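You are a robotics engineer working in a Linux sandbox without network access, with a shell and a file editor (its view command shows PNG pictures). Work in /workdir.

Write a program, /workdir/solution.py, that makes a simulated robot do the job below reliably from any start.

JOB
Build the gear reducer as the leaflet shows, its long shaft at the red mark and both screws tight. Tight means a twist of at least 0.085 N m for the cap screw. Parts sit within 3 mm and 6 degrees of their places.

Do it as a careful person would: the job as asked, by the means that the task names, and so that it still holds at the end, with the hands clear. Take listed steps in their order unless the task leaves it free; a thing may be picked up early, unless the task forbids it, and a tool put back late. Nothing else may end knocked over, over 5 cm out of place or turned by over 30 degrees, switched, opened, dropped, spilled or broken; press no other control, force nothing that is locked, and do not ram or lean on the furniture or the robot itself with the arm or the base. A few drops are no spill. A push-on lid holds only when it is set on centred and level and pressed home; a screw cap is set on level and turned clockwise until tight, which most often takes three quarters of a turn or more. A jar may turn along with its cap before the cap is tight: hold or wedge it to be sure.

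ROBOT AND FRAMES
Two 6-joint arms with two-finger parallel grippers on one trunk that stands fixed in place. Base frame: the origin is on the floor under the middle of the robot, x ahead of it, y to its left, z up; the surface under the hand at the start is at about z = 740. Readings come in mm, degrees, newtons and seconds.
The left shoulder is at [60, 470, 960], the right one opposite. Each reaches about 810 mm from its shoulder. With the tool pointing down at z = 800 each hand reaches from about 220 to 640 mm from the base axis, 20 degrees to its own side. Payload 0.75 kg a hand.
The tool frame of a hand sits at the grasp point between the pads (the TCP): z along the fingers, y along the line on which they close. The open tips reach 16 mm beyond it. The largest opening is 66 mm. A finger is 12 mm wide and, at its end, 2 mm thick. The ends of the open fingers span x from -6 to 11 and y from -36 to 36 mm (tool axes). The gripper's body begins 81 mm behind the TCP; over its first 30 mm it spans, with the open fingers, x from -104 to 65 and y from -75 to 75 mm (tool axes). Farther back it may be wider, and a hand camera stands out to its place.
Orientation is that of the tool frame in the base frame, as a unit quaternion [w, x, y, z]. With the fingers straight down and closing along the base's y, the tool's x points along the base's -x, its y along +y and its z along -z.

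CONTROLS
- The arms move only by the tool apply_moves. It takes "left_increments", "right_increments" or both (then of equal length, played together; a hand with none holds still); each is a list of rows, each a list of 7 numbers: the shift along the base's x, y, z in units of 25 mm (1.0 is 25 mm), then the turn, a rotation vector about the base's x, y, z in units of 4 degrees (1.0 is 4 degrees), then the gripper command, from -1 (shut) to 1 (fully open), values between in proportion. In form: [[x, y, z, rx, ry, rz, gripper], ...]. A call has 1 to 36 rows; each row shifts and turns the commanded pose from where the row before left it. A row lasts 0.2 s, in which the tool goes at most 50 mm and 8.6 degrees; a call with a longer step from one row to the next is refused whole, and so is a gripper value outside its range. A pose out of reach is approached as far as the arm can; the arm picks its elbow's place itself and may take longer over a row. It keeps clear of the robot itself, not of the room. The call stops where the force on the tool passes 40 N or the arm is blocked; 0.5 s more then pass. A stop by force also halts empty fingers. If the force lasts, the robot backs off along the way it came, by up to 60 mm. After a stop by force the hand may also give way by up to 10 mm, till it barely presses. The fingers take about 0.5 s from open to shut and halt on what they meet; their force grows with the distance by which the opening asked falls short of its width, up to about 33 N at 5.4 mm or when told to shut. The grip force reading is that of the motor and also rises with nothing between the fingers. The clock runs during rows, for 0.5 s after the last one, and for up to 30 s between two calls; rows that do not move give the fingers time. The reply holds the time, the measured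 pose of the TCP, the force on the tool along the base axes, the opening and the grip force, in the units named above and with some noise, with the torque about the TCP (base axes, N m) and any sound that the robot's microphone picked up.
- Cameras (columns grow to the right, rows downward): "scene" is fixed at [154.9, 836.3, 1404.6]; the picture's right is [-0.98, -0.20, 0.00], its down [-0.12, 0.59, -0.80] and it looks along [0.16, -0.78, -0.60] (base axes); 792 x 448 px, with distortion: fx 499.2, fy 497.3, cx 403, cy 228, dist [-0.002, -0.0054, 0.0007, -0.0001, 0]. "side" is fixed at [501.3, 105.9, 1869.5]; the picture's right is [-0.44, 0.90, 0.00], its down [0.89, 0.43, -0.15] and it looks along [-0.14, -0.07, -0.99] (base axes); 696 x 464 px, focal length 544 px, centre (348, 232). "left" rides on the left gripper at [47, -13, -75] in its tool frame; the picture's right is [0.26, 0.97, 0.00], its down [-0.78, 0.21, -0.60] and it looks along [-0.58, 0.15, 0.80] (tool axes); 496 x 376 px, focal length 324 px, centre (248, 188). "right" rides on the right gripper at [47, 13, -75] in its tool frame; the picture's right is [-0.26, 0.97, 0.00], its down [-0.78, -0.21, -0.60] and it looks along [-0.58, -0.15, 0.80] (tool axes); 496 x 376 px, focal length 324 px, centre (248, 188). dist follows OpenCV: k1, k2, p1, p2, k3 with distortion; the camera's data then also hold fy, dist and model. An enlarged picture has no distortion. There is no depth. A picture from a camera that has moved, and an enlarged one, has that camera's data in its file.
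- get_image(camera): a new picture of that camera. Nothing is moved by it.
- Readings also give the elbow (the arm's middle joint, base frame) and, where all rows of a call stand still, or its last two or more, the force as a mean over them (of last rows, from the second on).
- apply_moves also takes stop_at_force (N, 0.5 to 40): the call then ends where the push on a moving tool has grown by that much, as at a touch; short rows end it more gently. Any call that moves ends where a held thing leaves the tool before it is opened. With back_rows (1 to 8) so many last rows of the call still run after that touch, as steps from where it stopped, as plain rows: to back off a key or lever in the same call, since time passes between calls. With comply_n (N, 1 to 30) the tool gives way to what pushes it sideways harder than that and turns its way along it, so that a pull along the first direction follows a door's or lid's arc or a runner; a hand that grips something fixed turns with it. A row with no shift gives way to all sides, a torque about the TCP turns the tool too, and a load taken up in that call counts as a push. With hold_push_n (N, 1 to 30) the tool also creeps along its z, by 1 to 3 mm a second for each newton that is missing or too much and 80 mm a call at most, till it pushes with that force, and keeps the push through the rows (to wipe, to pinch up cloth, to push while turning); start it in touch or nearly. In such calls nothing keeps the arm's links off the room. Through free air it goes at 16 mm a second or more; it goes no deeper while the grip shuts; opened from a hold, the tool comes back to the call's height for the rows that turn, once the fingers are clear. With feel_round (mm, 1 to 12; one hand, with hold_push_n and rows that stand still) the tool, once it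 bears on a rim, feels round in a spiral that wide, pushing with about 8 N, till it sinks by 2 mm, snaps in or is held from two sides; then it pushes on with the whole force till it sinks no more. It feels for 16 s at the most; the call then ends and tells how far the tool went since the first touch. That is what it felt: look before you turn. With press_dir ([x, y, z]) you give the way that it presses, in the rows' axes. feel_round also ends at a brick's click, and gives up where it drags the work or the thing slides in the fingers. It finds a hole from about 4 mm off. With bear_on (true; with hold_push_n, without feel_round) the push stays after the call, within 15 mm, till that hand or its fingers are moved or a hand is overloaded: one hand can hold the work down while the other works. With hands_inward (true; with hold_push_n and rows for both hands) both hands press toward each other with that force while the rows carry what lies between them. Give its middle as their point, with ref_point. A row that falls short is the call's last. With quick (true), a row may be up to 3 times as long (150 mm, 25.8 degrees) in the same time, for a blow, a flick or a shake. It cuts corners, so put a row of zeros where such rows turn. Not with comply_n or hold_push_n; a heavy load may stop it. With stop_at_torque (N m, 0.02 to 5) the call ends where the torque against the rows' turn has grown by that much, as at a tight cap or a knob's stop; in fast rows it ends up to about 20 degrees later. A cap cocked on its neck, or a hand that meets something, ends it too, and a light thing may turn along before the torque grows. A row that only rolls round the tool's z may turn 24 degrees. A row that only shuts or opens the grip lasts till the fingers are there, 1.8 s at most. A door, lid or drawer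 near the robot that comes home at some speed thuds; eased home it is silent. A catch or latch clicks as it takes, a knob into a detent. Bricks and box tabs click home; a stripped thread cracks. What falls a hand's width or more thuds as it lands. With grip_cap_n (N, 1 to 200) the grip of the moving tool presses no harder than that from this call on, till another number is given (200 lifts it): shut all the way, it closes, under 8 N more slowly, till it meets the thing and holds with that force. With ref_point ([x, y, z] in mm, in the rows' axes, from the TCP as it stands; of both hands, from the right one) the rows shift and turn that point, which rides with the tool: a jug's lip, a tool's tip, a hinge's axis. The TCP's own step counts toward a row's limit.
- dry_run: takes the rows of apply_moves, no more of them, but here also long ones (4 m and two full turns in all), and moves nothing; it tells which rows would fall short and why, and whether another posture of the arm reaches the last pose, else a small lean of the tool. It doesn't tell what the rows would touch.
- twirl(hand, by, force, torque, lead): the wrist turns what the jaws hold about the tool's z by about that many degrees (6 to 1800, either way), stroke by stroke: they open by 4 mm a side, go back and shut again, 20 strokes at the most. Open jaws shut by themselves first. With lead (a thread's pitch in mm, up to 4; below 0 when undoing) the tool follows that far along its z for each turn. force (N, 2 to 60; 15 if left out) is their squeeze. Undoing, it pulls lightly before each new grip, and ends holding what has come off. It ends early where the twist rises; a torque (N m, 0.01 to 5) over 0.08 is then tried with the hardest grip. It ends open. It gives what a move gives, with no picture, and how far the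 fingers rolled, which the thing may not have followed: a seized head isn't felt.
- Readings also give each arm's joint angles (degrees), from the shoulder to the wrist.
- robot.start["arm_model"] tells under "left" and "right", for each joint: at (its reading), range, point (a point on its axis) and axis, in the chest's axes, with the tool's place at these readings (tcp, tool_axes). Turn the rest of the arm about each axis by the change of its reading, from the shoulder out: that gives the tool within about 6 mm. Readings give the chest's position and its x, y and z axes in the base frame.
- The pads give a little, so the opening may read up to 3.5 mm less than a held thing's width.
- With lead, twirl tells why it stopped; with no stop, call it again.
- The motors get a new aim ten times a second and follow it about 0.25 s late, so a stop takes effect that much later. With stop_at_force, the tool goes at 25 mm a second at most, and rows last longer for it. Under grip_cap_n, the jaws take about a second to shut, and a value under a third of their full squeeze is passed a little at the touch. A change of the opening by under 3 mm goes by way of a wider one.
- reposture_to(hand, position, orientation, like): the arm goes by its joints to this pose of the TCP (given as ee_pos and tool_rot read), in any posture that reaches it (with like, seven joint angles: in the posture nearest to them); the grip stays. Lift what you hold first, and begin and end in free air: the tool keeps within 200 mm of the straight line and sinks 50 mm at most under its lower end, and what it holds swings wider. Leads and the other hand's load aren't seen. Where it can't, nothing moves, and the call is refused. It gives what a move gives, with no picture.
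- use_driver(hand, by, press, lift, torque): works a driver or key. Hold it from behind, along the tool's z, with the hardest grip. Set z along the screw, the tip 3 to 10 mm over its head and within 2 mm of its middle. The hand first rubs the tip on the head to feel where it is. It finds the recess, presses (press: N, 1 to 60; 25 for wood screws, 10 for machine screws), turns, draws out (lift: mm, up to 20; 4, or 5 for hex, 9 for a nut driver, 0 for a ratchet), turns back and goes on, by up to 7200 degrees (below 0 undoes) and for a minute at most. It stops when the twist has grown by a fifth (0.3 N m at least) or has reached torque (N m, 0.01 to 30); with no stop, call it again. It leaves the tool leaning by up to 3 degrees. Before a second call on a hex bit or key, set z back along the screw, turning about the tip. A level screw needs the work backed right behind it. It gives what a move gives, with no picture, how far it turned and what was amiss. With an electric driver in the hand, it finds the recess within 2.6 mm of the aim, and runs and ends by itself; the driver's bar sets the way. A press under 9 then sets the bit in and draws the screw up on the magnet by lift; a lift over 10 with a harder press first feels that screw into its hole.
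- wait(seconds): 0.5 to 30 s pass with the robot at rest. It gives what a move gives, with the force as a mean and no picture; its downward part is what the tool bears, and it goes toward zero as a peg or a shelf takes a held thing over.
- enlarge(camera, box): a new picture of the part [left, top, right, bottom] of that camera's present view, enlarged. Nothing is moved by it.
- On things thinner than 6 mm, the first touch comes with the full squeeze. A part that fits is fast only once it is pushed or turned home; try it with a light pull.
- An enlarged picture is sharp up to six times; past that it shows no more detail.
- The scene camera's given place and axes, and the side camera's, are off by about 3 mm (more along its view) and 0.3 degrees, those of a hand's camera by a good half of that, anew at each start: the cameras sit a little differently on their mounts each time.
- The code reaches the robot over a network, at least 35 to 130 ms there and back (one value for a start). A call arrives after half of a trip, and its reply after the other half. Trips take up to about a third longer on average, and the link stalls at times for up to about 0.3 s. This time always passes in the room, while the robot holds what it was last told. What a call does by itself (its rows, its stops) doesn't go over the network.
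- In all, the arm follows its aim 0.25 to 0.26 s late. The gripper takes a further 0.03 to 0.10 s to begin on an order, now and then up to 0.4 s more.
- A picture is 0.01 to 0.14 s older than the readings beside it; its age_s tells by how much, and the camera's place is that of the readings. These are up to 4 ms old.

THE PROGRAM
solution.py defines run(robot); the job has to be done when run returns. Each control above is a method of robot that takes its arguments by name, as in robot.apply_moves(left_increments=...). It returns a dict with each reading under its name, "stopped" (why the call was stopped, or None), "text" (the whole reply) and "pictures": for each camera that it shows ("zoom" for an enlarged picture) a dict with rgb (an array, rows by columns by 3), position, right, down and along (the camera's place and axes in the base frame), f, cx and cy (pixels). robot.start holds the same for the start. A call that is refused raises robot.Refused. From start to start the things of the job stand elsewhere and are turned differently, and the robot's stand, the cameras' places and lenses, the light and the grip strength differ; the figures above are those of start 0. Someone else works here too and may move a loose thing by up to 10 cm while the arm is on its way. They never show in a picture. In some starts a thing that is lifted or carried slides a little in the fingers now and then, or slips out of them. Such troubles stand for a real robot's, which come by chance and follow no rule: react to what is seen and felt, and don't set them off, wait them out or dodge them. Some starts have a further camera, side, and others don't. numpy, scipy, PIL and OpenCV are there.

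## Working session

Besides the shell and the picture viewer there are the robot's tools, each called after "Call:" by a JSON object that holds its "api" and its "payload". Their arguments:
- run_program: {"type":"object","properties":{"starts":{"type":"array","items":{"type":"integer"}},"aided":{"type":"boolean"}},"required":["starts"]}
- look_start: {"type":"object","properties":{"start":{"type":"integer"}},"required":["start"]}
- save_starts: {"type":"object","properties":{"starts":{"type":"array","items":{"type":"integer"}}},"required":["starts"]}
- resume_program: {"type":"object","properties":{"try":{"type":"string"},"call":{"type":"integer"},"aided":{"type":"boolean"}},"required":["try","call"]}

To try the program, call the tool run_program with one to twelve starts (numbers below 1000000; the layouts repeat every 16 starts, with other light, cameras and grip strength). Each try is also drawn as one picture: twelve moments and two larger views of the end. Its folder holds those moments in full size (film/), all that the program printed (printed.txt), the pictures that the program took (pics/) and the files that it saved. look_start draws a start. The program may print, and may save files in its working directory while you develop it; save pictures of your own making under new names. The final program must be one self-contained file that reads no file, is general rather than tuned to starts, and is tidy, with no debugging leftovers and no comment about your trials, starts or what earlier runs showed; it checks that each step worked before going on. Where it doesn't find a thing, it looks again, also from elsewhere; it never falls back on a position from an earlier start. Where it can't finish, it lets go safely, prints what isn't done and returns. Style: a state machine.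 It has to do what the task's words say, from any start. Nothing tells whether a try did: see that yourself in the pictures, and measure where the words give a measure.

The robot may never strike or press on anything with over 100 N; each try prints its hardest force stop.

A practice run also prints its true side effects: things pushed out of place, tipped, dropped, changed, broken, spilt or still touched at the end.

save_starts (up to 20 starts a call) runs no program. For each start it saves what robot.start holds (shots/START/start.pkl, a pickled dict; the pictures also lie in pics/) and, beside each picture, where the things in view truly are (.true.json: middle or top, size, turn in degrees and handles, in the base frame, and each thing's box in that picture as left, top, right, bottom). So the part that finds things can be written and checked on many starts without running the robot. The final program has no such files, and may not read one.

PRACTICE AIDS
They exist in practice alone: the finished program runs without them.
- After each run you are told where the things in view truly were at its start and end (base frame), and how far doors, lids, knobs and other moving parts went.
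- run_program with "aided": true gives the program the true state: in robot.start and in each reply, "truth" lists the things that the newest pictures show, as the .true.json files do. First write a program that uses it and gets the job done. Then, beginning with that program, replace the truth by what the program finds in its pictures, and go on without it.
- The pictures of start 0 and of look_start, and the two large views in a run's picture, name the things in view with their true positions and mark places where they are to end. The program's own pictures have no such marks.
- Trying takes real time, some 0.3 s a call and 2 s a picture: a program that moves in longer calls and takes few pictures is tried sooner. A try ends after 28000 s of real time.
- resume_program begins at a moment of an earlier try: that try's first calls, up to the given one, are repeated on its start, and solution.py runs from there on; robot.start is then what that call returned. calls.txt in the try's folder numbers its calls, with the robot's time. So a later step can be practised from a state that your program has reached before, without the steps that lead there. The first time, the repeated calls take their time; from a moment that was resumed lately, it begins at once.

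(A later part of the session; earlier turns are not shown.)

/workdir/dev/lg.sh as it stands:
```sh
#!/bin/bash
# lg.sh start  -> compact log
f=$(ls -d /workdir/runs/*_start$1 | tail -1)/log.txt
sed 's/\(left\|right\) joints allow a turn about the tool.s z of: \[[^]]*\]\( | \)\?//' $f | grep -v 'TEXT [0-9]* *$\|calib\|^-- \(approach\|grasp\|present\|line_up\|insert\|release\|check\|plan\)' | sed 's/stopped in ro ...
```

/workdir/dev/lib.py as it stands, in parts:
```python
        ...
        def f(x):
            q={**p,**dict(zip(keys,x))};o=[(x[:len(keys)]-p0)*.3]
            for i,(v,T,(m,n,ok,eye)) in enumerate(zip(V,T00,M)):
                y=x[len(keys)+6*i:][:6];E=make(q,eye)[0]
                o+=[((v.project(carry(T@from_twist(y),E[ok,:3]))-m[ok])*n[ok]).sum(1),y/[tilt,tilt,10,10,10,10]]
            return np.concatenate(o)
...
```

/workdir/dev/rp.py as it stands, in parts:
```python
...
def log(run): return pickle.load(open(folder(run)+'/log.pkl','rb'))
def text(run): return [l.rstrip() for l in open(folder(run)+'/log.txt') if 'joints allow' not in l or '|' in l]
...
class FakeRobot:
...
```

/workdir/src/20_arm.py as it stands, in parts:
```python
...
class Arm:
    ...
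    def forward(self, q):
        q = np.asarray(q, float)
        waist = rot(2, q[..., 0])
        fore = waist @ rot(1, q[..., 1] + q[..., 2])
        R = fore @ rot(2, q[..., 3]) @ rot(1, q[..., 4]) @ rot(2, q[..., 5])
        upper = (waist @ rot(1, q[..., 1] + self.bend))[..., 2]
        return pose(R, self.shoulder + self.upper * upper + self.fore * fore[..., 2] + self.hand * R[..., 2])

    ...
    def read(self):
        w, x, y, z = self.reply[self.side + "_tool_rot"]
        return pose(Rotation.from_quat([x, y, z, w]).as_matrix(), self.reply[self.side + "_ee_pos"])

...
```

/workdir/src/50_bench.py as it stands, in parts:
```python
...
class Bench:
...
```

```bash
cd /workdir; cat > /tmp/rel.py <<'E'
exec(open('/workdir/dev/rp.py').read())
np.set_printoptions(precision=1,linewidth=200)
out=[]
for n in (128,129,130,131,132,133,135,137,138,139,140,141):
    M=log(n)['moves'];b=Bench(FakeRobot(n));L=text(n);S=[i for i,l in enumerate(L) if 'straight' in l];I=[i for i,m in enumerate(M) if not m[9] and m[5]==2];assert len(S)==len(I)
    for s,i in zip(S,I):
        m=M[i];arm=b.arms[m[0]=='right'];P=lambda q:arm.forward(q)[:3,3];f=[l for l in L[s+1:s+3] if 'felt' in l]
        if f:
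            a,c=M[i+1],M[i+2];out.append(('SANK' if 'sank' in f[0] else 'none',a[6] is not None,n,m[6][:7],P(a[1])-P(m[4]),P(a[4])-P(a[2][-1]),P(c[4])-P(c[2][-1])))
for o in sorted(out,key=lambda o:o[:2]):
    if o[0]=='SANK' : print(*o)
E
python3 /tmp/rel.py | cut -c1-200;  for n in 128 129 130 131 132 133 135 137 138 139 140 141; do dev/lg.sh $n | grep -A0 "===== leg\|straight\|felt\|inserted\|Jam" | awk '/=====/{s=$3} /straight/{printf "\n%s %s",s,$0} /felt|inserted|Jam/{printf " %s",$0}' ; done | sed 's/  */ /g' | grep "^bearing" | cut -c1-260
```

```text
SANK False 128 blue ho [-1.3  0.5 -4.9] [-0.9  1.8 -1.4] [ 0.3  0.1 -0.1]
SANK False 128 bearing [-3.2  0.9 -5.9] [-0.6  1.5 -0.1] [-0.1  0.8  0.7]
SANK False 129 blue ho [ 1.1  0.2 -4.5] [-1.9  0.9 -2.7] [-1.7  2.1 -5.8]
SANK False 129 bearing [-3.3  4.1 -4.5] [-1.   1.1 -3.2] [-0.5  0.5 -1.2]
SANK False 130 green h [ 0.1 -1.5 -5. ] [-0.6  1.5 -1.3] [ 0.3 -0.4  0.1]
SANK False 130 blue ho [ 0.1  0.5 -3.3] [ 0.2  1.  -0.7] [-1.4  0.5 -2.3]
SANK False 131 green h [-2.1  0.1 -5.1] [-1.7  1.9 -2.5] [0.5 0.2 0.3]
SANK False 131 bearing [-2.7  1.6 -5.1] [-0.5  0.8 -0.8] [-0.   0.  -0.5]
SANK False 131 bearing [-2.8  3.4 -5.5] [-0.7  0.6 -1.7] [-0.6 -0.9 -0.6]
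SANK False 132 blue ho [-1.9  1.3 -4.3] [-1.1  0.2 -0.2] [-0.1  0.3 -0.3]
SANK False 132 bearing [-4.3  3.4 -3.5] [-0.6  0.9 -1.3] [ 0.8 -1.6  2.7]
SANK False 133 blue ho [-2.2  1.5 -3.7] [ 0.8 -0.5  1.8] [-1.   1.4 -4. ]
SANK False 133 bearing [-2.4  1.9 -4.9] [-0.1 -0.1  0.1] [-1.8  1.3 -2.5]
SANK False 133 bearing [-2.5  1.2 -3.3] [ 0.  -0.3  0.6] [-1.9  1.6 -3.2]
SANK False 133 bearing [-2.7  1.9 -4.1] [-1.2  1.4 -3.7] [-0.5  0.2  0.1]
SANK False 135 bearing [-0.7 -1.1 -4.8] [-1.4  0.2 -1. ] [ 0.5 -0.3 -1.3]
SANK False 137 blue ho [ 0.3  1.  -2.6] [-1.1 -0.6 -0.3] [-0.1  0.5 -0.6]
SANK False 137 blue ho [-2.8 -2.6 -3.9] [-0.6 -1.6 -1.7] [-0.7 -0.7  0.1]
SANK False 138 blue ho [ 2.4 -0.1 -3.5] [-1.2  0.9 -0.6] [-0.4  0.9 -1.1]
SANK False 138 bearing [-2.1  2.9 -4.7] [-0.8  0.9 -0.9] [-0.5  0.7  0.4]
SANK False 139 blue ho [ 1.2  1.8 -5.4] [-1.   1.2 -0.4] [ 0.2  1.7 -3.5]
SANK False 140 blue ho [ 1.5  0.1 -2.7] [-1.5  2.5 -4.4] [ 0.2 -1.5  0.8]
SANK True 129 blue ho [-2.1  2.6 -1.9] [-0.5  0.2 -4.9] [-2.   1.7 -9. ]
SANK True 129 blue ho [-0.7  1.4 -2.5] [-0.1  1.8 -1.4] [1.4 0.1 1.5]
SANK True 133 blue ho [-2.2  3.2 -1.9] [-0.6  0.2 -3.9] [-2.2  2.1 -7.5]
SANK True 137 bearing [-3.4 -2.6 -1.2] [-0.4 -0.6 -1.7] [-0.8 -0.7 -2.7]
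SANK True 140 blue ho [-0.2 -0.3 -0.6] [-0.4 -0.1 -4.6] [-1.1  1.1 -5.7]
SANK True 140 screw [  7.3  -8.9 -12.2] [ 5.1 -2.7  8.3] [ 1.8 -1.5  8.2]
SANK True 140 screw [ 6.  -9.7 -7.6] [1.4 1.2 6.6] [-1.3 -3.9  1.6]
bearing straight 8.75 [0.1 -0.1 0.1 -0.2 -0.5 10.9] [-0.4 -0.5 -0.3 2.5 -0.7 9.2] [-1.6 1.8 9.4] felt [-0.3 -0. 0.3 -1.1 -0.5 3. ] SANK inserted [-1.6 -5.9 0.3 -0.1 -0.7 3.3]
bearing straight 5.65 [0.1 0. 0.1 0.2 -0.1 7.7] [0.1 0. 0.2 0.2 -0.2 5.2] [-1.2 2.2 9. ] felt [-0. -0.7 1.5 -0.8 -1.2 -1.2] None inserted [-0.3 -0.3 1.5 -1.6 -1.2 0.5]
bearing straight 5.65 [-0.5 -0.2 0.1 1.6 -1.9 12.4] [-0.6 -0.5 0.1 2.1 -2.4 9.8] [0.6 -0.5 16.3] felt [0.7 0. -0.3 -8.3 -2. 9.3] None !!!! Jam('the bearing hangs 9 mm above its place')
bearing straight 5.65 [-0.1 -0.5 0.2 2.1 -0.1 12.3] [-0.1 -0.8 0.2 3.3 -0.8 11.9] [-2. 4. 20.4] felt [0.2 0.4 -0.5 2.6 -4.6 11.6] None !!!! Jam('the bearing hangs 12 mm above its place')
bearing straight 5.65 [-0.1 -0.5 0. 1.8 -0.5 12.7] [-0.5 -0.8 0.1 3.6 -1. 12. ] [-1.6 2.8 21.2] felt [0.2 0.7 0.8 2.5 -1.6 11.9] None !!!! Jam('the bearing hangs 12 mm above its place')
bearing straight 5.65 [-0.4 -0.4 0.2 1.5 -2. 12.4] [-0.4 -0.7 0. 2. -2.3 12.4] [-3.6 2.4 21.2] felt [0.6 0.3 0.2 -7.1 -6.4 12.4] None !!!! Jam('the bearing hangs 12 mm above its place')
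bearing straight 5.65 [-0.6 -0.3 0. 2.4 -1.9 12.3] [-0.4 -0.3 0. 2.2 -2.1 11.1] [0.4 3.1 16.7] felt [0.3 -0. -0.6 -7.7 -0.5 10.8] None !!!! Jam('the bearing hangs 11 mm above its place')
bearing straight 8.75 [-0. 0. -0.1 0.2 -0. 10.7] [0.5 -0.3 -0. 1.6 1.1 9.3] [-6.3 5.9 5.9] felt [1.1 -0.4 0.1 -1.5 -3.1 4.5] SANK inserted [12. -6.9 0.1 -0.5 -1.3 5.2]
bearing straight 8.75 [0.2 0. 0. -0.2 -0.2 12.8] [-1. 0.3 -0.1 -1.4 -3. 12.4] [-1. -0.5 7.4] felt [-1.3 0.4 -0.6 -0.3 -4.7 11.3] None !!!! Jam('the bearing hangs 11 mm above its place')
bearing straight 8.75 [0.4 -0.3 -0. 0.3 0.4 12.6] [-0.9 0.2 0.3 -0.1 -3.6 12.3] [-0.6 -0.4 10.3] felt [-1.2 0.4 0.2 -0.1 -5.3 12.3] None !!!! Jam('the bearing hangs 12 mm above its place')
bearing straight 8.75 [0.1 0.1 0. -0.4 0. 12.6] [-0.4 0.4 -0.1 -1.7 -1.2 12.5] [-5.6 5.7 8.5] felt [-1. 0.8 -0.3 -0.9 -3.3 12.1] None !!!! Jam('the bearing hangs 12 mm above its place')
bearing straight 8.75 [-0.3 0.3 0.4 -0.1 -0.9 12.6] [-0.6 0.4 -0. -1.1 -2.3 12.7] [-2.7 2.9 5.3] felt [-1.2 0.8 -0.7 0.4 -5. 11.2] None !!!! Jam('the bearing hangs 11 mm above its place')
bearing straight 8.75 [-0.1 0.3 0.1 -0.3 -1. 12.8] [-0.7 0.5 0. -0.6 -2.4 12.6] [-6. 7. 7.7] felt [-1.3 0.8 -0.2 -0. -4.5 12. ] None !!!! Jam('the bearing hangs 12 mm above its place')
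bearing straight 8.75 [0. -0.3 0.2 1.2 0.3 11.8] [-0.1 0.4 0.2 -1.5 0. 4. ] [-1.8 3. 0.8] inserted [-1.1 -3.7 0.2 -0.9 -0.2 4. ]
bearing straight 5.65 [-0.4 -0. 0.1 0.3 -0.6 8.2] [0. -0. -0. 0.6 0.4 2.1] [-1.9 4.3 2.9] inserted [-1.4 -0.2 -0. 0.6 0.1 2.3]
bearing straight 8.75 [0.1 -0.1 -0.2 -0.1 -0.7 11.9] [0. -0.1 0. 0.8 0.2 6. ] [-0.7 0.4 1.8] inserted [-0.2 -0. 0. 0.8 0.2 6. ]
bearing straight 8.75 [-0.2 -0.1 -0. 0.1 -0.4 9.7] [0.3 -0.9 -0.1 3.8 1.3 10. ] [-1.5 1.4 3.3] felt [0.4 -0.7 -0.8 0.8 0. 4.6] SANK inserted [3.2 -8.7 -1.2 1.1 0.1 6.2]
bearing straight 5.65 [0.3 0.1 -0. -0.5 0.2 6.6] [-0.1 -1.1 0. 3. -1.4 7.9] [-0.1 1.5 2. ] felt [0. -2.7 0.6 -1. -0.4 2.4] SANK inserted [0. -10.1 0.6 -0. -0.4 3.3]
bearing straight 8.75 [-0. 0.1 -0.1 -0.3 -0.3 10.6] [0. -0.2 -0.2 0.1 -0.6 5.2] [-0.5 -0.5 3.6] inserted [1.4 -0.3 -0.2 0.1 -0.2 5.2]
bearing straight 8.75 [-0.1 -0. -0.1 0.4 -0.9 12.1] [-0.3 -0.6 0. 2.4 -1.1 9. ] [0.2 0. 11.1] felt [-0.9 -1. -1.5 -2.7 2. 5.6] None inserted [-7.7 -7.6 -1.5 -1.9 1.1 6.2]
bearing straight 5.65 [0.3 -0. -0.2 0.5 1.1 7.2] [-0.2 -0. 0. -0.5 0.3 2.3] [-4.9 3. 2.4] inserted [-1.6 0.6 0. -0.6 -0. 2.3]
bearing straight 8.75 [0.1 -0.1 -0.1 -0.2 0.5 11.1] [-0.5 -1. -0. 2.3 -1.1 9.1] [-2.1 1.7 3. ] felt [-1.1 -2.6 0.3 -2.1 0.9 5.2] SANK inserted [-4.4 -13.1 0.1 0.4 0. 5.5]
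bearing straight 8.75 [0. -0.3 0.1 1.7 -0.3 12.3] [-0.7 -0.2 -0. 1. -2.6 9.4] [-2. 1.4 4.4] felt [-1.1 -0.5 0.3 -0.7 -0.2 4.1] SANK inserted [-3.9 -2. 0.3 -0.4 -0.8 4.2]
bearing straight 5.65 [0.1 -0.2 0.1 0.7 0.8 6.7] [-0.6 -0.2 0.1 0. -3.2 6.5] [-3.6 3.3 1.2] felt [-1.3 -0.1 0.1 1. -5.2 6. ] None !!!! Jam('the bearing hangs 6 mm above its place')
bearing straight 5.65 [-0.2 0.2 -0.1 -0.5 -0.6 7.4] [-0.8 -0.6 -0.2 1.8 -1.9 6.3] [-1.4 0.9 6.4] felt [-0.2 -0.4 0.8 -0.5 0.6 2.3] SANK inserted [-5.6 -2.3 0.8 -0.1 -0.4 2.6]
bearing straight 8.75 [-0. -0.1 0.4 0.1 -0.2 8.7] [-0.6 0.1 -0. -1.2 -1.4 9.4] [-4.6 3.9 3.8] felt [-1.3 0.2 0. -0.8 1.9 5. ] SANK inserted [-8.3 0.9 0. -1. 0.9 5.3]
bearing straight 8.75 [0.2 -0. 0.3 0.5 1.2 12.4] [-0. 0.2 0. 0. 0.3 7.9] [-4. -2.4 6.7] felt [-0.2 0.2 0.2 -1.2 -1.2 2.7] SANK inserted [6.9 -5.8 0.3 -0.4 -0.3 3.2]
bearing straight 8.75 [0.1 -0.1 0. -0. 0.5 11.3] [0.3 0.2 -0.3 0.7 -1.3 4.8] [-0.4 0.7 2. ] inserted [2.6 -0.1 -0.3 0.8 -0.9 4.6]
bearing straight 5.65 [-0.2 -0. -0.1 0.6 -0.6 7.7] [-0. 0.1 -0.3 -1.2 -1.3 1.1] [-1. -1.9 2.5] inserted [1.1 -0.1 -0.3 -1.1 -1. 0.9]
bearing straight 8.75 [-0.1 0.2 -0.1 -0.2 -0.1 11.5] [0.6 -0.3 0.2 0.6 1.9 9.6] [-1. -0.3 7.7] felt [1.2 -0.3 -0. 0.5 -2.1 8.3] SANK !!!! Jam('the bearing hangs 8 mm above its place')
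bearing straight 8.75 [0. -0. -0.1 -0.2 0.6 10.7] [0.2 -0.5 -0.1 1.4 0.7 9.4] [-0.2 -0.1 9.6] felt [0.3 -0.5 0.6 -6.9 -8.2 9.7] None !!!! Jam('the bearing hangs 10 mm above its place')
bearing straight 8.75 [-0.2 -0. -0.1 0.5 -0.5 11. ] [0.1 -0.1 -0.3 0.8 0.5 8. ] [-0.6 -1.4 8.5] felt [-0.4 -0. 0.5 -0.3 -0.8 3.2] None inserted [8.1 -2. 0.5 -0. 0.7 3.4]
bearing straight 8.75 [0.2 0.2 0.1 -1. 0.6 10. ] [-0.4 -0.5 0.2 1.5 -1.3 9.3] [-1.8 0.1 7. ] felt [-0.2 -0.3 0.1 -1. 1.5 4.4] SANK inserted [-5. -5.8 0.1 -0.2 0.7 5. ]
bearing straight 8.75 [0.2 0.1 0.1 -0.5 1.3 11.5] [-0. -0. 0. 0.4 0. 5.1] [-0.5 -0.3 1.5] inserted [-0.4 -0.3 0. 0.5 -0. 5.1]
bearing straight 8.75 [0. -0. 0.1 -0.1 0.5 11.2] [-0.1 0.2 0.1 -0.2 -0.6 4.4] [-0.2 0.5 0.9] inserted [0. 0.3 0.1 -0.2 -0.6 4.4]
```

```bash
cd /workdir; for n in 130 131 132 141 137 133; do echo "## $n"; dev/lg.sh $n | grep -A3 "===== leg.*shaft" | cut -c1-160 | head -14; done; dev/lg.sh 139 | grep -B6 -m2 -A3 '!!!!' | cut -c1-220
```

```text
## 130
===== leg long shaft left 0.17 pitch 0.0 60.0 [481.4 294. 744.9] False
  inspect long shaft 0.45 30 [0.3 0.1 0. -2. -6.4 -0.1] [p252]
!!!! Lost("the long shaft isn't where it was")
-- recover l long shaft t 448.9 call 251
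## 131
===== leg long shaft left 2.21 pitch 20.0 70.0 [552.7 243.3 745. ] False
  inspect long shaft 0.45 20 [-0. -0.1 -0. -1.5 -4.4 -0.2] [p297]
!!!! Lost("the long shaft isn't where it was")
-- recover l long shaft t 551.9 call 296
## 132
===== leg long shaft left 0.54 pitch 10.0 80.0 [574.4 363.2 744.8] False
  inspect long shaft 0.33 20 [0.1 -0.1 -0. 2.1 -8.3 -5.2] [p236]
!!!! Lost("the long shaft isn't where it was")
-- recover l long shaft t 415.6 call 235
## 141
===== leg long shaft left 0.17 pitch 0.0 80.0 [428.7 343. 745.4] False
  inspect long shaft 0.29 22 [0.5 -0.1 -0. 1. -2.1 13.8] [p119]
!!!! Lost("the long shaft isn't where it was")
-- recover l long shaft t 180.6 call 118
## 137
===== leg long shaft left 3.34 pitch 5.0 50.0 [497.8 127.2 745.1] [350. 0.]
  inspect long shaft 0.7 40 [-0.5 -0.8 -0. -4. 2.8 -12. ] [p402]
===== leg long shaft left 3.35 pitch 5.0 50.0 [500.1 131.4 733.2] [350. 0.]
  inspect long shaft 0.57 31 [0.1 0.2 0. 0.7 -0.2 0.2] [p404]
  grasp [0.2 -0.5 -0.2 -1.4 -0.4 -1.4] 11.2
-- set_down l long shaft t 746.2 call 411
--
===== leg long shaft right 0.24 pitch 5.0 170.0 [347.5 3.1 739.1] False
  inspect long shaft 0.71 53 [-0.4 -1. -0. -1.3 -0.7 -5.1] [p428]
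  grasp [0. -0.3 0. -0.8 0.2 -0.8] 11.0
  held 0.5 30 [1.2 2.9 -0. 0.2 0.3 4.4] 11.0 [p438]
--
===== leg short shaft left 4.03 pitch 10.0 40.0 [504.1 67.5 745.1] [350. 0.]
  inspect short shaft 0.75 44 [0.3 -0.1 -0. -9. -0.5 1.1] [p455]
## 133
===== leg long shaft left 0.6 pitch 10.0 70.0 [573.4 292.1 745.3] False
  inspect long shaft 0.78 53 [0. -0.1 -0. -1.3 -0.5 -0.2] [p339]
  grasp [-0.1 -0. 0.1 0.3 -0.5 -1. ] 12.3
  held 0.87 54 [1.3 0.2 0. 0.7 2.6 1.2] 12.3 [p347]
--
===== leg short shaft left 2.25 pitch 20.0 70.0 [575.8 232.1 745.3] False
  inspect short shaft 0.35 19 [-0.1 -0.4 0. 0.4 4.9 2.6] [p364]
!!!! Lost("the short shaft isn't where it was")
-- recover l short shaft t 660.5 call 363
  inserted [0.4 0. 0.1 1.1 -0.6 1. ]
  seated 0.8 112 | 0.88 77 [0. -0. 0.3 -0.3 -0.1 0.6] | 0.88 77 [0. -0. 0.3 -0.3 -0.1 0.6] [p103] [([416.0, -76.0, 765.0], 0.0, 0)]
===== leg bearing right 0.64 pitch 0.0 70.0 [218.5 43.6 739.4] False
      TEXT 104 right hand out of reach, approached as far as the arm can: row 22 (row 22: the arm would meet the robot's body; short by 9.0 mm and 1.0 degrees) | 
  inspect bearing 0.85 87 [0. -0. -0. -0.1 0.3 0.9] [p106]
      TEXT 106 right hand out of reach, approached as far as the arm can: row 3 (row 3: the arm would meet the robot's body; short by 4.0 mm and 0.0 degrees) | 
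!!!! Setback('the right hand met something on its way')
-- recover r bearing t 190.9 call 106
===== leg bearing right 0.96 pitch 0.0 50.0 [218.5 43.9 739.4] False
  inspect bearing 0.94 101 [-0. 0. 0. -0.2 0.2 0.8] [p110]
      TEXT 110 right hand out of reach, approached as far as the arm can: row 1 (row 1: the arm would meet the robot's body; short by 6.0 mm and 0.0 degrees) | 
!!!! Setback('the right hand met something on its way')
-- recover r bearing t 198.1 call 110
===== leg bearing right 0.95 pitch 5.0 90.0 [218.3 44.2 739.4] False
  inspect bearing 0.86 93 [0. 0. 0. 0. -0.7 0.9] [p114]
```

```bash
cd /workdir; ls; ls src dev; wc -l src/*; cat dev/mk.sh
```

```text
__pycache__
dev
pics
runs
shots
solution.py
src
start0
dev:
__pycache__
basefit.py
det.pkl
explore.py
fit.py
kin.py
lg.sh
lib.py
mk.sh
mont.py
ov.py
planall.py
rp.py
shape.py
src_ctx4
stub.py
sv.py
t_full.py
test_calib.py
test_geom.py
test_hand.py
test_rest.py
test_skill.py
test_x1.py

src:
10_geometry.py
15_dev.py
20_arm.py
30_edges.py
40_shapes.py
50_bench.py
55_finding.py
60_plan.py
70_fitting.py
80_job.py
  161 src/10_geometry.py
   42 src/15_dev.py
  193 src/20_arm.py
  226 src/30_edges.py
  260 src/40_shapes.py
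  164 src/50_bench.py
  252 src/55_finding.py
  236 src/60_plan.py
   82 src/70_fitting.py
  374 src/80_job.py
 1990 total
#!/bin/bash
# usage: dev/mk.sh test_file [max src number]   -> solution.py = src + test
cd /workdir; python3 - "$@" <<'P'
import sys,glob
parts=[open(f).read() for f in sorted(glob.glob('src/*.py'))]
if len(sys.argv)>1: parts+=[open(f).read() for f in sys.argv[1:]]
open('solution.py','w').write(''.join(parts))
P
python3 -m py_compile solution.py
```

```bash
cd /workdir; cat src/10* src/15* src/20*
```

```text
from collections import Counter
from functools import cached_property, lru_cache
from itertools import chain

import cv2
import numpy as np
from scipy.optimize import least_squares
from scipy.spatial import ConvexHull
from scipy.spatial.transform import Rotation

inv = np.linalg.inv
norm = np.linalg.norm


class Setback(Exception):
    """A step did not work out; the state machine decides what to do about it."""


class Lost(Setback):
    """A thing isn't where it was taken to be."""

    def __init__(self, shape, point, why):
        super().__init__("the %s %s" % (shape.name, why))
        self.point = point


class Jam(Setback):
    """A held thing didn't go into its place."""


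# ---------------------------------------------------------------- geometry (mm, degrees, 4 x 4 poses)

def pose(R=None, p=(0, 0, 0)):
    R = np.eye(3) if R is None else np.asarray(R)
    T = np.zeros(np.broadcast_shapes(R.shape[:-2], np.shape(p)[:-1]) + (4, 4))
    T[..., :3, :3], T[..., :3, 3], T[..., 3, 3] = R, p, 1
    return T


def rot(axis, degrees):
    """Rotation matrices about x (0), y (1) or z (2)."""
    a = np.radians(degrees)
    i, j = (axis + 1) % 3, (axis + 2) % 3
    R = np.zeros(np.shape(a) + (3, 3))
    R[..., axis, axis] = 1
    R[..., i, i] = R[..., j, j] = np.cos(a)
    R[..., j, i], R[..., i, j] = np.sin(a), -np.sin(a)
    return R


def shift(x=0.0, y=0.0, z=0.0):
    return pose(p=np.stack(np.broadcast_arrays(x, y, z), -1))


def spin(degrees):
    return pose(rot(2, degrees))


def upright(p, yaw=0.0):
    return pose(rot(2, yaw), p)


def from_twist(x):
    return pose(Rotation.from_rotvec(x[:3], degrees=True).as_matrix(), x[3:6])


def turn_of(R):
    return Rotation.from_matrix(R[..., :3, :3]).as_rotvec(degrees=True)


def to_twist(T):
    return np.concatenate([turn_of(T), T[..., :3, 3]], -1)


def carry(T, points):
    return np.asarray(points, float) @ np.swapaxes(T[..., :3, :3], -1, -2) + T[..., None, :3, 3]


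def yaw_of(T):
    return np.degrees(np.arctan2(T[..., 1, 0] - T[..., 0, 1], T[..., 0, 0] + T[..., 1, 1]))


def tilt_of(T):
    return np.degrees(np.arccos(np.clip(T[..., 2, 2], -1, 1)))


def wrap(angle, period=360.0):
    return (angle + period / 2) % period - period / 2


def unit(degrees):
    a = np.radians(degrees)
    return np.stack([np.cos(a), np.sin(a)], -1)


def grid(*axes):
    return [axis.ravel() for axis in np.meshgrid(*axes, indexing="ij")]


def within(points, low, high):
    """The indices of the points that lie in the box."""
    found = np.flatnonzero(points[:, 2] < high[2])
    return found[((points[found] > low) & (points[found] < high)).all(1)]


def about(point, T):
    """The motion T carried out about the point."""
    return pose(p=point) @ T @ pose(p=-np.asarray(point))


def between(A, B, share):
    """The pose that lies this share of the way from A to B."""
    R = Rotation.from_rotvec(turn_of(B @ inv(A)) * share, degrees=True).as_matrix()
    return pose(R @ A[:3, :3], A[:3, 3] + (B[:3, 3] - A[:3, 3]) * share)


class Solid:
    """A convex body, kept as its corners and its bounding planes."""

    def __init__(self, corners):
        self.corners = np.asarray(corners, float)
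        self.planes = np.unique(ConvexHull(self.corners).equations.round(5), axis=0)

    def depth(self, points):
        """About the distance of the points from the body; negative inside."""
        return (points @ self.planes[:, :3].T + self.planes[:, 3]).max(-1)

    def hides(self, points, eye, margin):
        """Which points the body, grown by the margin, hides from the eye."""
        start = points @ self.planes[:, :3].T + self.planes[:, 3] - margin
        slope = (eye - points) @ self.planes[:, :3].T
        slope[np.abs(slope) < 1e-9] = 1e-9
        t = -start / slope
        enter = np.where(slope < 0, t, 0).max(1)
        leave = np.where(slope > 0, t, 1).min(1)
        return enter < leave


def prism(outline, z0, z1):
    return Solid([[x, y, z] for x, y in outline for z in (z0, z1)])


def cylinder(radius, z0, z1, x=0.0, y=0.0):
    return prism(polygon(radius, 16) + [x, y], z0, z1)


def rectangle(x0, x1, y0, y1):
    return np.array([[x0, y0], [x1, y0], [x1, y1], [x0, y1]], float)


def rounded(half_x, half_y, radius):
    corners = rectangle(radius - half_x, half_x - radius, radius - half_y, half_y - radius)
    return np.vstack([corner + radius * unit(180 + 90 * k + np.linspace(0, 90, 4)) for k, corner in enumerate(corners)])


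def polygon(radius, count=24):
    return radius * unit(np.arange(count) * 360 / count)


def block(x0, x1, y0, y1, z0, z1):
    return prism(rectangle(x0, x1, y0, y1), z0, z1)
#devblock
import pickle, time, os, traceback, re
np.set_printoptions(suppress=True, precision=1, linewidth=250)
MOVES = []; SNAPS = {}; LOG = []; ROBOT = []
def say(*a):
    if not LOG: LOG.append(open("log.txt", "w"))
    text = " ".join(str(round(float(x), 2) if isinstance(x, (float, np.floating)) else x) for x in a)
    LOG[0].write(re.sub(r"\[ +", "[", re.sub(r"(?<=\S)  +", " ", text)) + "\n"); LOG[0].flush()
def show(tag, v, *items):
    n = ROBOT[0].calls + 1
    SNAPS[n].setdefault("shown", []).append((tag, [(getattr(m, "name", ""), isinstance(m, Assembly), T) for m, T, _ in items]))
    return "[p%d]" % n
def snapshot(bench, arm):
    r = ROBOT[0]
    SNAPS[r.calls + 1] = dict(side=arm.side, errors=arm.errors.copy(), mount=arm.mount, opening=arm.opening(), load=arm.load and arm.load.name, in_hand=None if arm.in_hand is None else arm.in_hand.copy(), table=bench.table,
        base=bench.reducer.pose.copy(), things=[(t.shape.name, t.pose.copy()) for t in bench.things], seated=[(t.shape.name, t.pose.copy()) for t in bench.reducer.shape.things], truth=r.last.get("truth"))
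def truth_near(bench, thing):
    T = ROBOT[0].last.get("truth") or []; T = T["things"] if isinstance(T, dict) else T
    return [(t["centre"], t["yaw"], t["tilt"]) for t in T if t["name"].split()[-1] == thing.shape.name.split()[-1] and norm(np.array(t["centre"][:2]) - thing.pose[:2, 3]) < 35]
class Counted:
    def __init__(self, robot):
        self._robot, self.start, self.Refused, self.calls, self.last, self.t, self.stops = robot, robot.start, robot.Refused, 0, robot.start, 0, ""
        ROBOT[:] = [self]
    def __getattr__(self, name):
        def call(**k):
            self.calls += 1
            self.last = r = getattr(self._robot, name)(**k)
            self.t = r.get("t", self.t)
            if name == "apply_moves":
                extra = [l for l in r["text"].split("\n") if not re.match(r"(t|left_.*|right_.*|chest .*|truth):|.* joints allow a turn", l) and l != self.stops]
                for l in extra:
                    if l.startswith("stops so far"): self.stops = l
                if extra: say("      TEXT", self.calls, " | ".join(extra)[:260])
            return r
        return call
def dev_run(job):
    n = int(os.getcwd().split("start")[-1])
    if "dev_setup" in globals(): dev_setup(job, n)
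    try: job.run()
    except Exception: say(traceback.format_exc()); print(traceback.format_exc()[-400:])
    finally: pickle.dump(dict(moves=MOVES, snaps=SNAPS), open("log.pkl", "wb"))
#enddev


# ---------------------------------------------------------------- the arms

MAX_OPENING = 66.0
JOINT_LEVER = np.array([9.0, 9.0, 6.0, 3.5, 3.5, 1.0])  # mm at the tool for a degree at the joint


class Arm:
    """One arm: kinematics, calibration and motion. Poses are true poses unless they are called read."""

    def __init__(self, robot, side):
        self.robot, self.side = robot, side
        start = robot.start
        model = start["arm_model"][side]
        points = np.array(model["point"]) + start["chest position"]
        tool = pose(Rotation.from_matrix(np.transpose(model["tool_axes"])).as_matrix(),
                    np.add(model["tcp"], start["chest position"]))
        self.shoulder = points[1]
        self.upper, self.fore = norm(points[3] - points[1]), norm(points[5] - points[3])
        self.hand = norm(tool[:3, 3] - points[5])
        ahead, _, up = rot(2, -self.bearing(points[5])) @ (points[3] - points[1])
        self.bend = np.degrees(np.arctan2(ahead, up)) - model["at"][1]
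        self.reply = start
        self.mount = inv(self.read()) @ camera_pose(start["pictures"][side])
        self.errors = np.zeros(18)  # of the joints' zeros, the camera's seat and the arm's own seat
        self.forget_command()
        self.grip = MAX_OPENING
        self.load, self.in_hand = None, None  # the shape that it holds, and its pose in the tool frame

    def forward(self, q):
        q = np.asarray(q, float)
        waist = rot(2, q[..., 0])
        fore = waist @ rot(1, q[..., 1] + q[..., 2])
        R = fore @ rot(2, q[..., 3]) @ rot(1, q[..., 4]) @ rot(2, q[..., 5])
        upper = (waist @ rot(1, q[..., 1] + self.bend))[..., 2]
        return pose(R, self.shoulder + self.upper * upper + self.fore * fore[..., 2] + self.hand * R[..., 2])

    def inverse(self, T):
        """Joint angles, elbow up; a pose that is too far gives the stretched arm."""
        wrist = T[..., :3, 3] - self.hand * T[..., :3, 2] - self.shoulder
        reach = np.minimum(norm(wrist, axis=-1), self.upper + self.fore - 1e-6)
        waist = np.degrees(np.arctan2(wrist[..., 1], wrist[..., 0]))
        line = np.degrees(np.arctan2(norm(wrist[..., :2], axis=-1), wrist[..., 2]))
        rise, fall = (np.degrees(np.arccos(np.clip((a * a + reach ** 2 - b * b) / (2 * a * reach), -1, 1)))
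                      for a, b in ((self.upper, self.fore), (self.fore, self.upper)))
        W = np.swapaxes(rot(2, waist) @ rot(1, line + fall), -1, -2) @ T[..., :3, :3]
        return np.stack([waist, line - rise - self.bend, rise + fall + self.bend,
                         np.degrees(np.arctan2(W[..., 1, 2], W[..., 0, 2])), tilt_of(W),
                         np.degrees(np.arctan2(W[..., 2, 1], -W[..., 2, 0]))], -1)

    def stand(self):
        return pose(p=self.shoulder) @ from_twist(self.errors[12:]) @ pose(p=-self.shoulder)

    def at(self, q):
        """The tool's true pose at these joint readings."""
        return self.stand() @ self.forward(q + self.errors[:6])

    def joints(self, T):
        """The joint readings at which the tool truly has this pose."""
        return self.inverse(inv(self.stand()) @ T) - self.errors[:6]

    def ease(self, T):
        """Degrees to spare at the tightest joint; negative out of reach."""
        q = self.joints(T)
        low, high = [-120, -60, 22, -80, 12, -172], [120, 67, 150, 80, 123, 172]
        return np.minimum(q - low, high - q).min(-1)

    def bearing(self, points):
        """The direction in which points lie from the shoulder."""
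        return np.degrees(np.arctan2(points[..., 1] - self.shoulder[1], points[..., 0] - self.shoulder[0]))

    def read(self):
        w, x, y, z = self.reply[self.side + "_tool_rot"]
        return pose(Rotation.from_quat([x, y, z, w]).as_matrix(), self.reply[self.side + "_ee_pos"])

    def tool(self):
        return self.at(self.inverse(self.read()))

    def lens(self):
        """The camera's pose in the tool frame."""
        return self.mount @ from_twist(self.errors[6:12])

    def opening(self):
        return self.reply[self.side + "_opening"]

    def force(self): return np.array(self.reply[self.side + "_wrist_force"])  #dev
    def held(self):
        """The load where it is now."""
        return Thing(self.load, self.tool() @ self.in_hand)

    def slack(self, q):
        """How far each joint's command has to lead it against gravity, and how much more against friction."""
        upper, fore = (np.sin(np.radians(angle)) for angle in (q[..., 1] + self.bend, q[..., 1] + q[..., 2]))
        hand = (rot(2, -q[..., 0]) @ self.forward(q)[..., :3, :3])[..., 2]
        elbow = 0.42 * fore + 0.1 * hand[..., 0]
        shoulder = np.abs(0.66 * upper + elbow)
        none = np.zeros_like(elbow)
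        return (np.stack([none, -1.35 * shoulder, -1.05 * elbow, none, none, none], -1),
                np.stack([none, 0.65 * shoulder, none, none, none, none], -1) + [0.12, 0.22, 0.38, 0.16, 0.2, 0.15])

    def forget_command(self):
        """Takes the commanded pose, which the robot doesn't tell, to be one at which the arm would hang as it does."""
        q = self.inverse(self.read())
        self.command = self.forward(q + self.slack(q)[0])

    def send(self, commands, **options):
        """Plays read poses as rows; returns why the robot stopped, or None."""
        stopped = None
        for first in range(0, len(commands), 36):
            rows, before = [], self.command
            for T in commands[first:first + 36]:
                step = np.r_[(T[:3, 3] - before[:3, 3]) / 25, turn_of(T @ inv(before)) / 4]
                rows.append(step.tolist() + [2 * self.grip / MAX_OPENING - 1])
                before = T
            self.reply = self.robot.apply_moves(**{self.side + "_increments": rows}, **options)
            stopped = self.reply["stopped"]
            self.command = self.read() if stopped else before
            if stopped:
                break
        if self.load and self.opening() < 0.6 * self.load.width - 2:
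            shape, self.load = self.load, None
            raise Lost(shape, self.tool()[:3, 3], "slipped from the fingers")
        return stopped

    def follow(self, path, speed=40.0, turn=7.0, free=True, **options):
        """Moves along joint readings (rows of six), starting and ending gently, and allows for sag and friction."""
        here = self.inverse(self.read())
        path = np.vstack([here, path])
        sag, friction = self.slack(path)
        aims, heading = [self.inverse(self.command)], np.zeros(6)
        for k in range(1, len(path)):
            step = path[k] - path[k - 1]
            heading = np.where(np.abs(step) * JOINT_LEVER > 0.2, np.sign(step), heading)
            aims.append(path[k] + sag[k] + friction[k] * heading)
        fine = np.vstack([np.linspace(a, b, 12, endpoint=False) for a, b in zip(aims, aims[1:])] + [aims[-1]])
        poses = self.forward(fine)
        rows = np.maximum(norm(np.diff(poses[:, :3, 3], axis=0), axis=1) / speed,
                          norm(turn_of(poses[1:] @ inv(poses[:-1])), axis=1) / turn)
        progress = np.r_[0, np.cumsum(rows + 1e-6)]
        count = max(int(progress[-1]), 1)
        while True:
            count += 1
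            pace = np.minimum(np.minimum(np.arange(1, count + 1) * 0.35, np.arange(count, 0, -1) * 0.25), 1)
            if pace.sum() >= progress[-1]:
                break
        marks = np.cumsum(pace) / pace.sum() * progress[-1]
        stopped = self.send(self.forward(np.stack([np.interp(marks, progress, column) for column in fine.T], 1)), **options)
        there = self.inverse(self.read())
        MOVES.append((self.side, here, path, aims[-1], there, speed, self.load and self.load.name, self.force(), self.reply[self.side + "_moment"], free))  #dev
        if free and not stopped:
            lag = aims[-1] - there - sag[-1]
            expected = np.where((there - path[-2]) * heading > 0.05, friction[-1] * heading,
                                np.clip(lag, -friction[-1], friction[-1]))
            self.command = self.forward(aims[-1] + 0.6 * (expected - lag))
        return stopped

    def line(self, T, speed=20.0, **options):
        """Moves straight to the pose."""
        here = self.tool()
        count = 1 + int(max(norm(T[:3, 3] - here[:3, 3]) / 15, norm(turn_of(T @ inv(here))) / 10))
        return self.follow(self.joints(np.array([between(here, T, (k + 1) / count) for k in range(count)])),
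                           speed, **options)

    def lift(self, height, speed=10.0, **options):
        """Moves straight up, as far as the arm's reach allows."""
        tools = shift(z=np.linspace(0, height, 9)) @ self.tool()
        ease = self.ease(tools)
        return self.line(tools[ease > min(ease[0], 0) - 4][-1], speed, **options)

    def settle(self, T, tolerance=1.0, speed=20.0):
        """Moves to the pose and makes up for what the soft joints leave over."""
        for attempt in range(4):
            miss = to_twist(inv(T) @ self.tool())
            if norm(miss[3:]) < tolerance and norm(miss[:3]) < max(tolerance, 0.8):
                return
            if (attempt and norm(miss[3:]) > 12 - 2 * attempt) or (attempt < 3 and self.line(T, speed)):
                raise Setback("the %s hand met something on its way" % self.side)

    def press(self, motions, force, **options):
        """Bears down with the force while the tool makes these motions, given in the base frame."""
        stopped = self.send([motion @ self.command for motion in motions], hold_push_n=force, press_dir=[0, 0, -1], **options)
        self.forget_command()
        self.command = shift(z=-3 if stopped else -7) @ self.command

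    def set_grip(self, opening, **options):
        self.grip = float(np.clip(opening, 0, MAX_OPENING))
        return self.send([self.command] * 2, **options)


def camera_pose(picture):
    axes = np.transpose([picture["right"], picture["down"], picture["along"]])
    return pose(Rotation.from_matrix(axes).as_matrix(), picture["position"])
```

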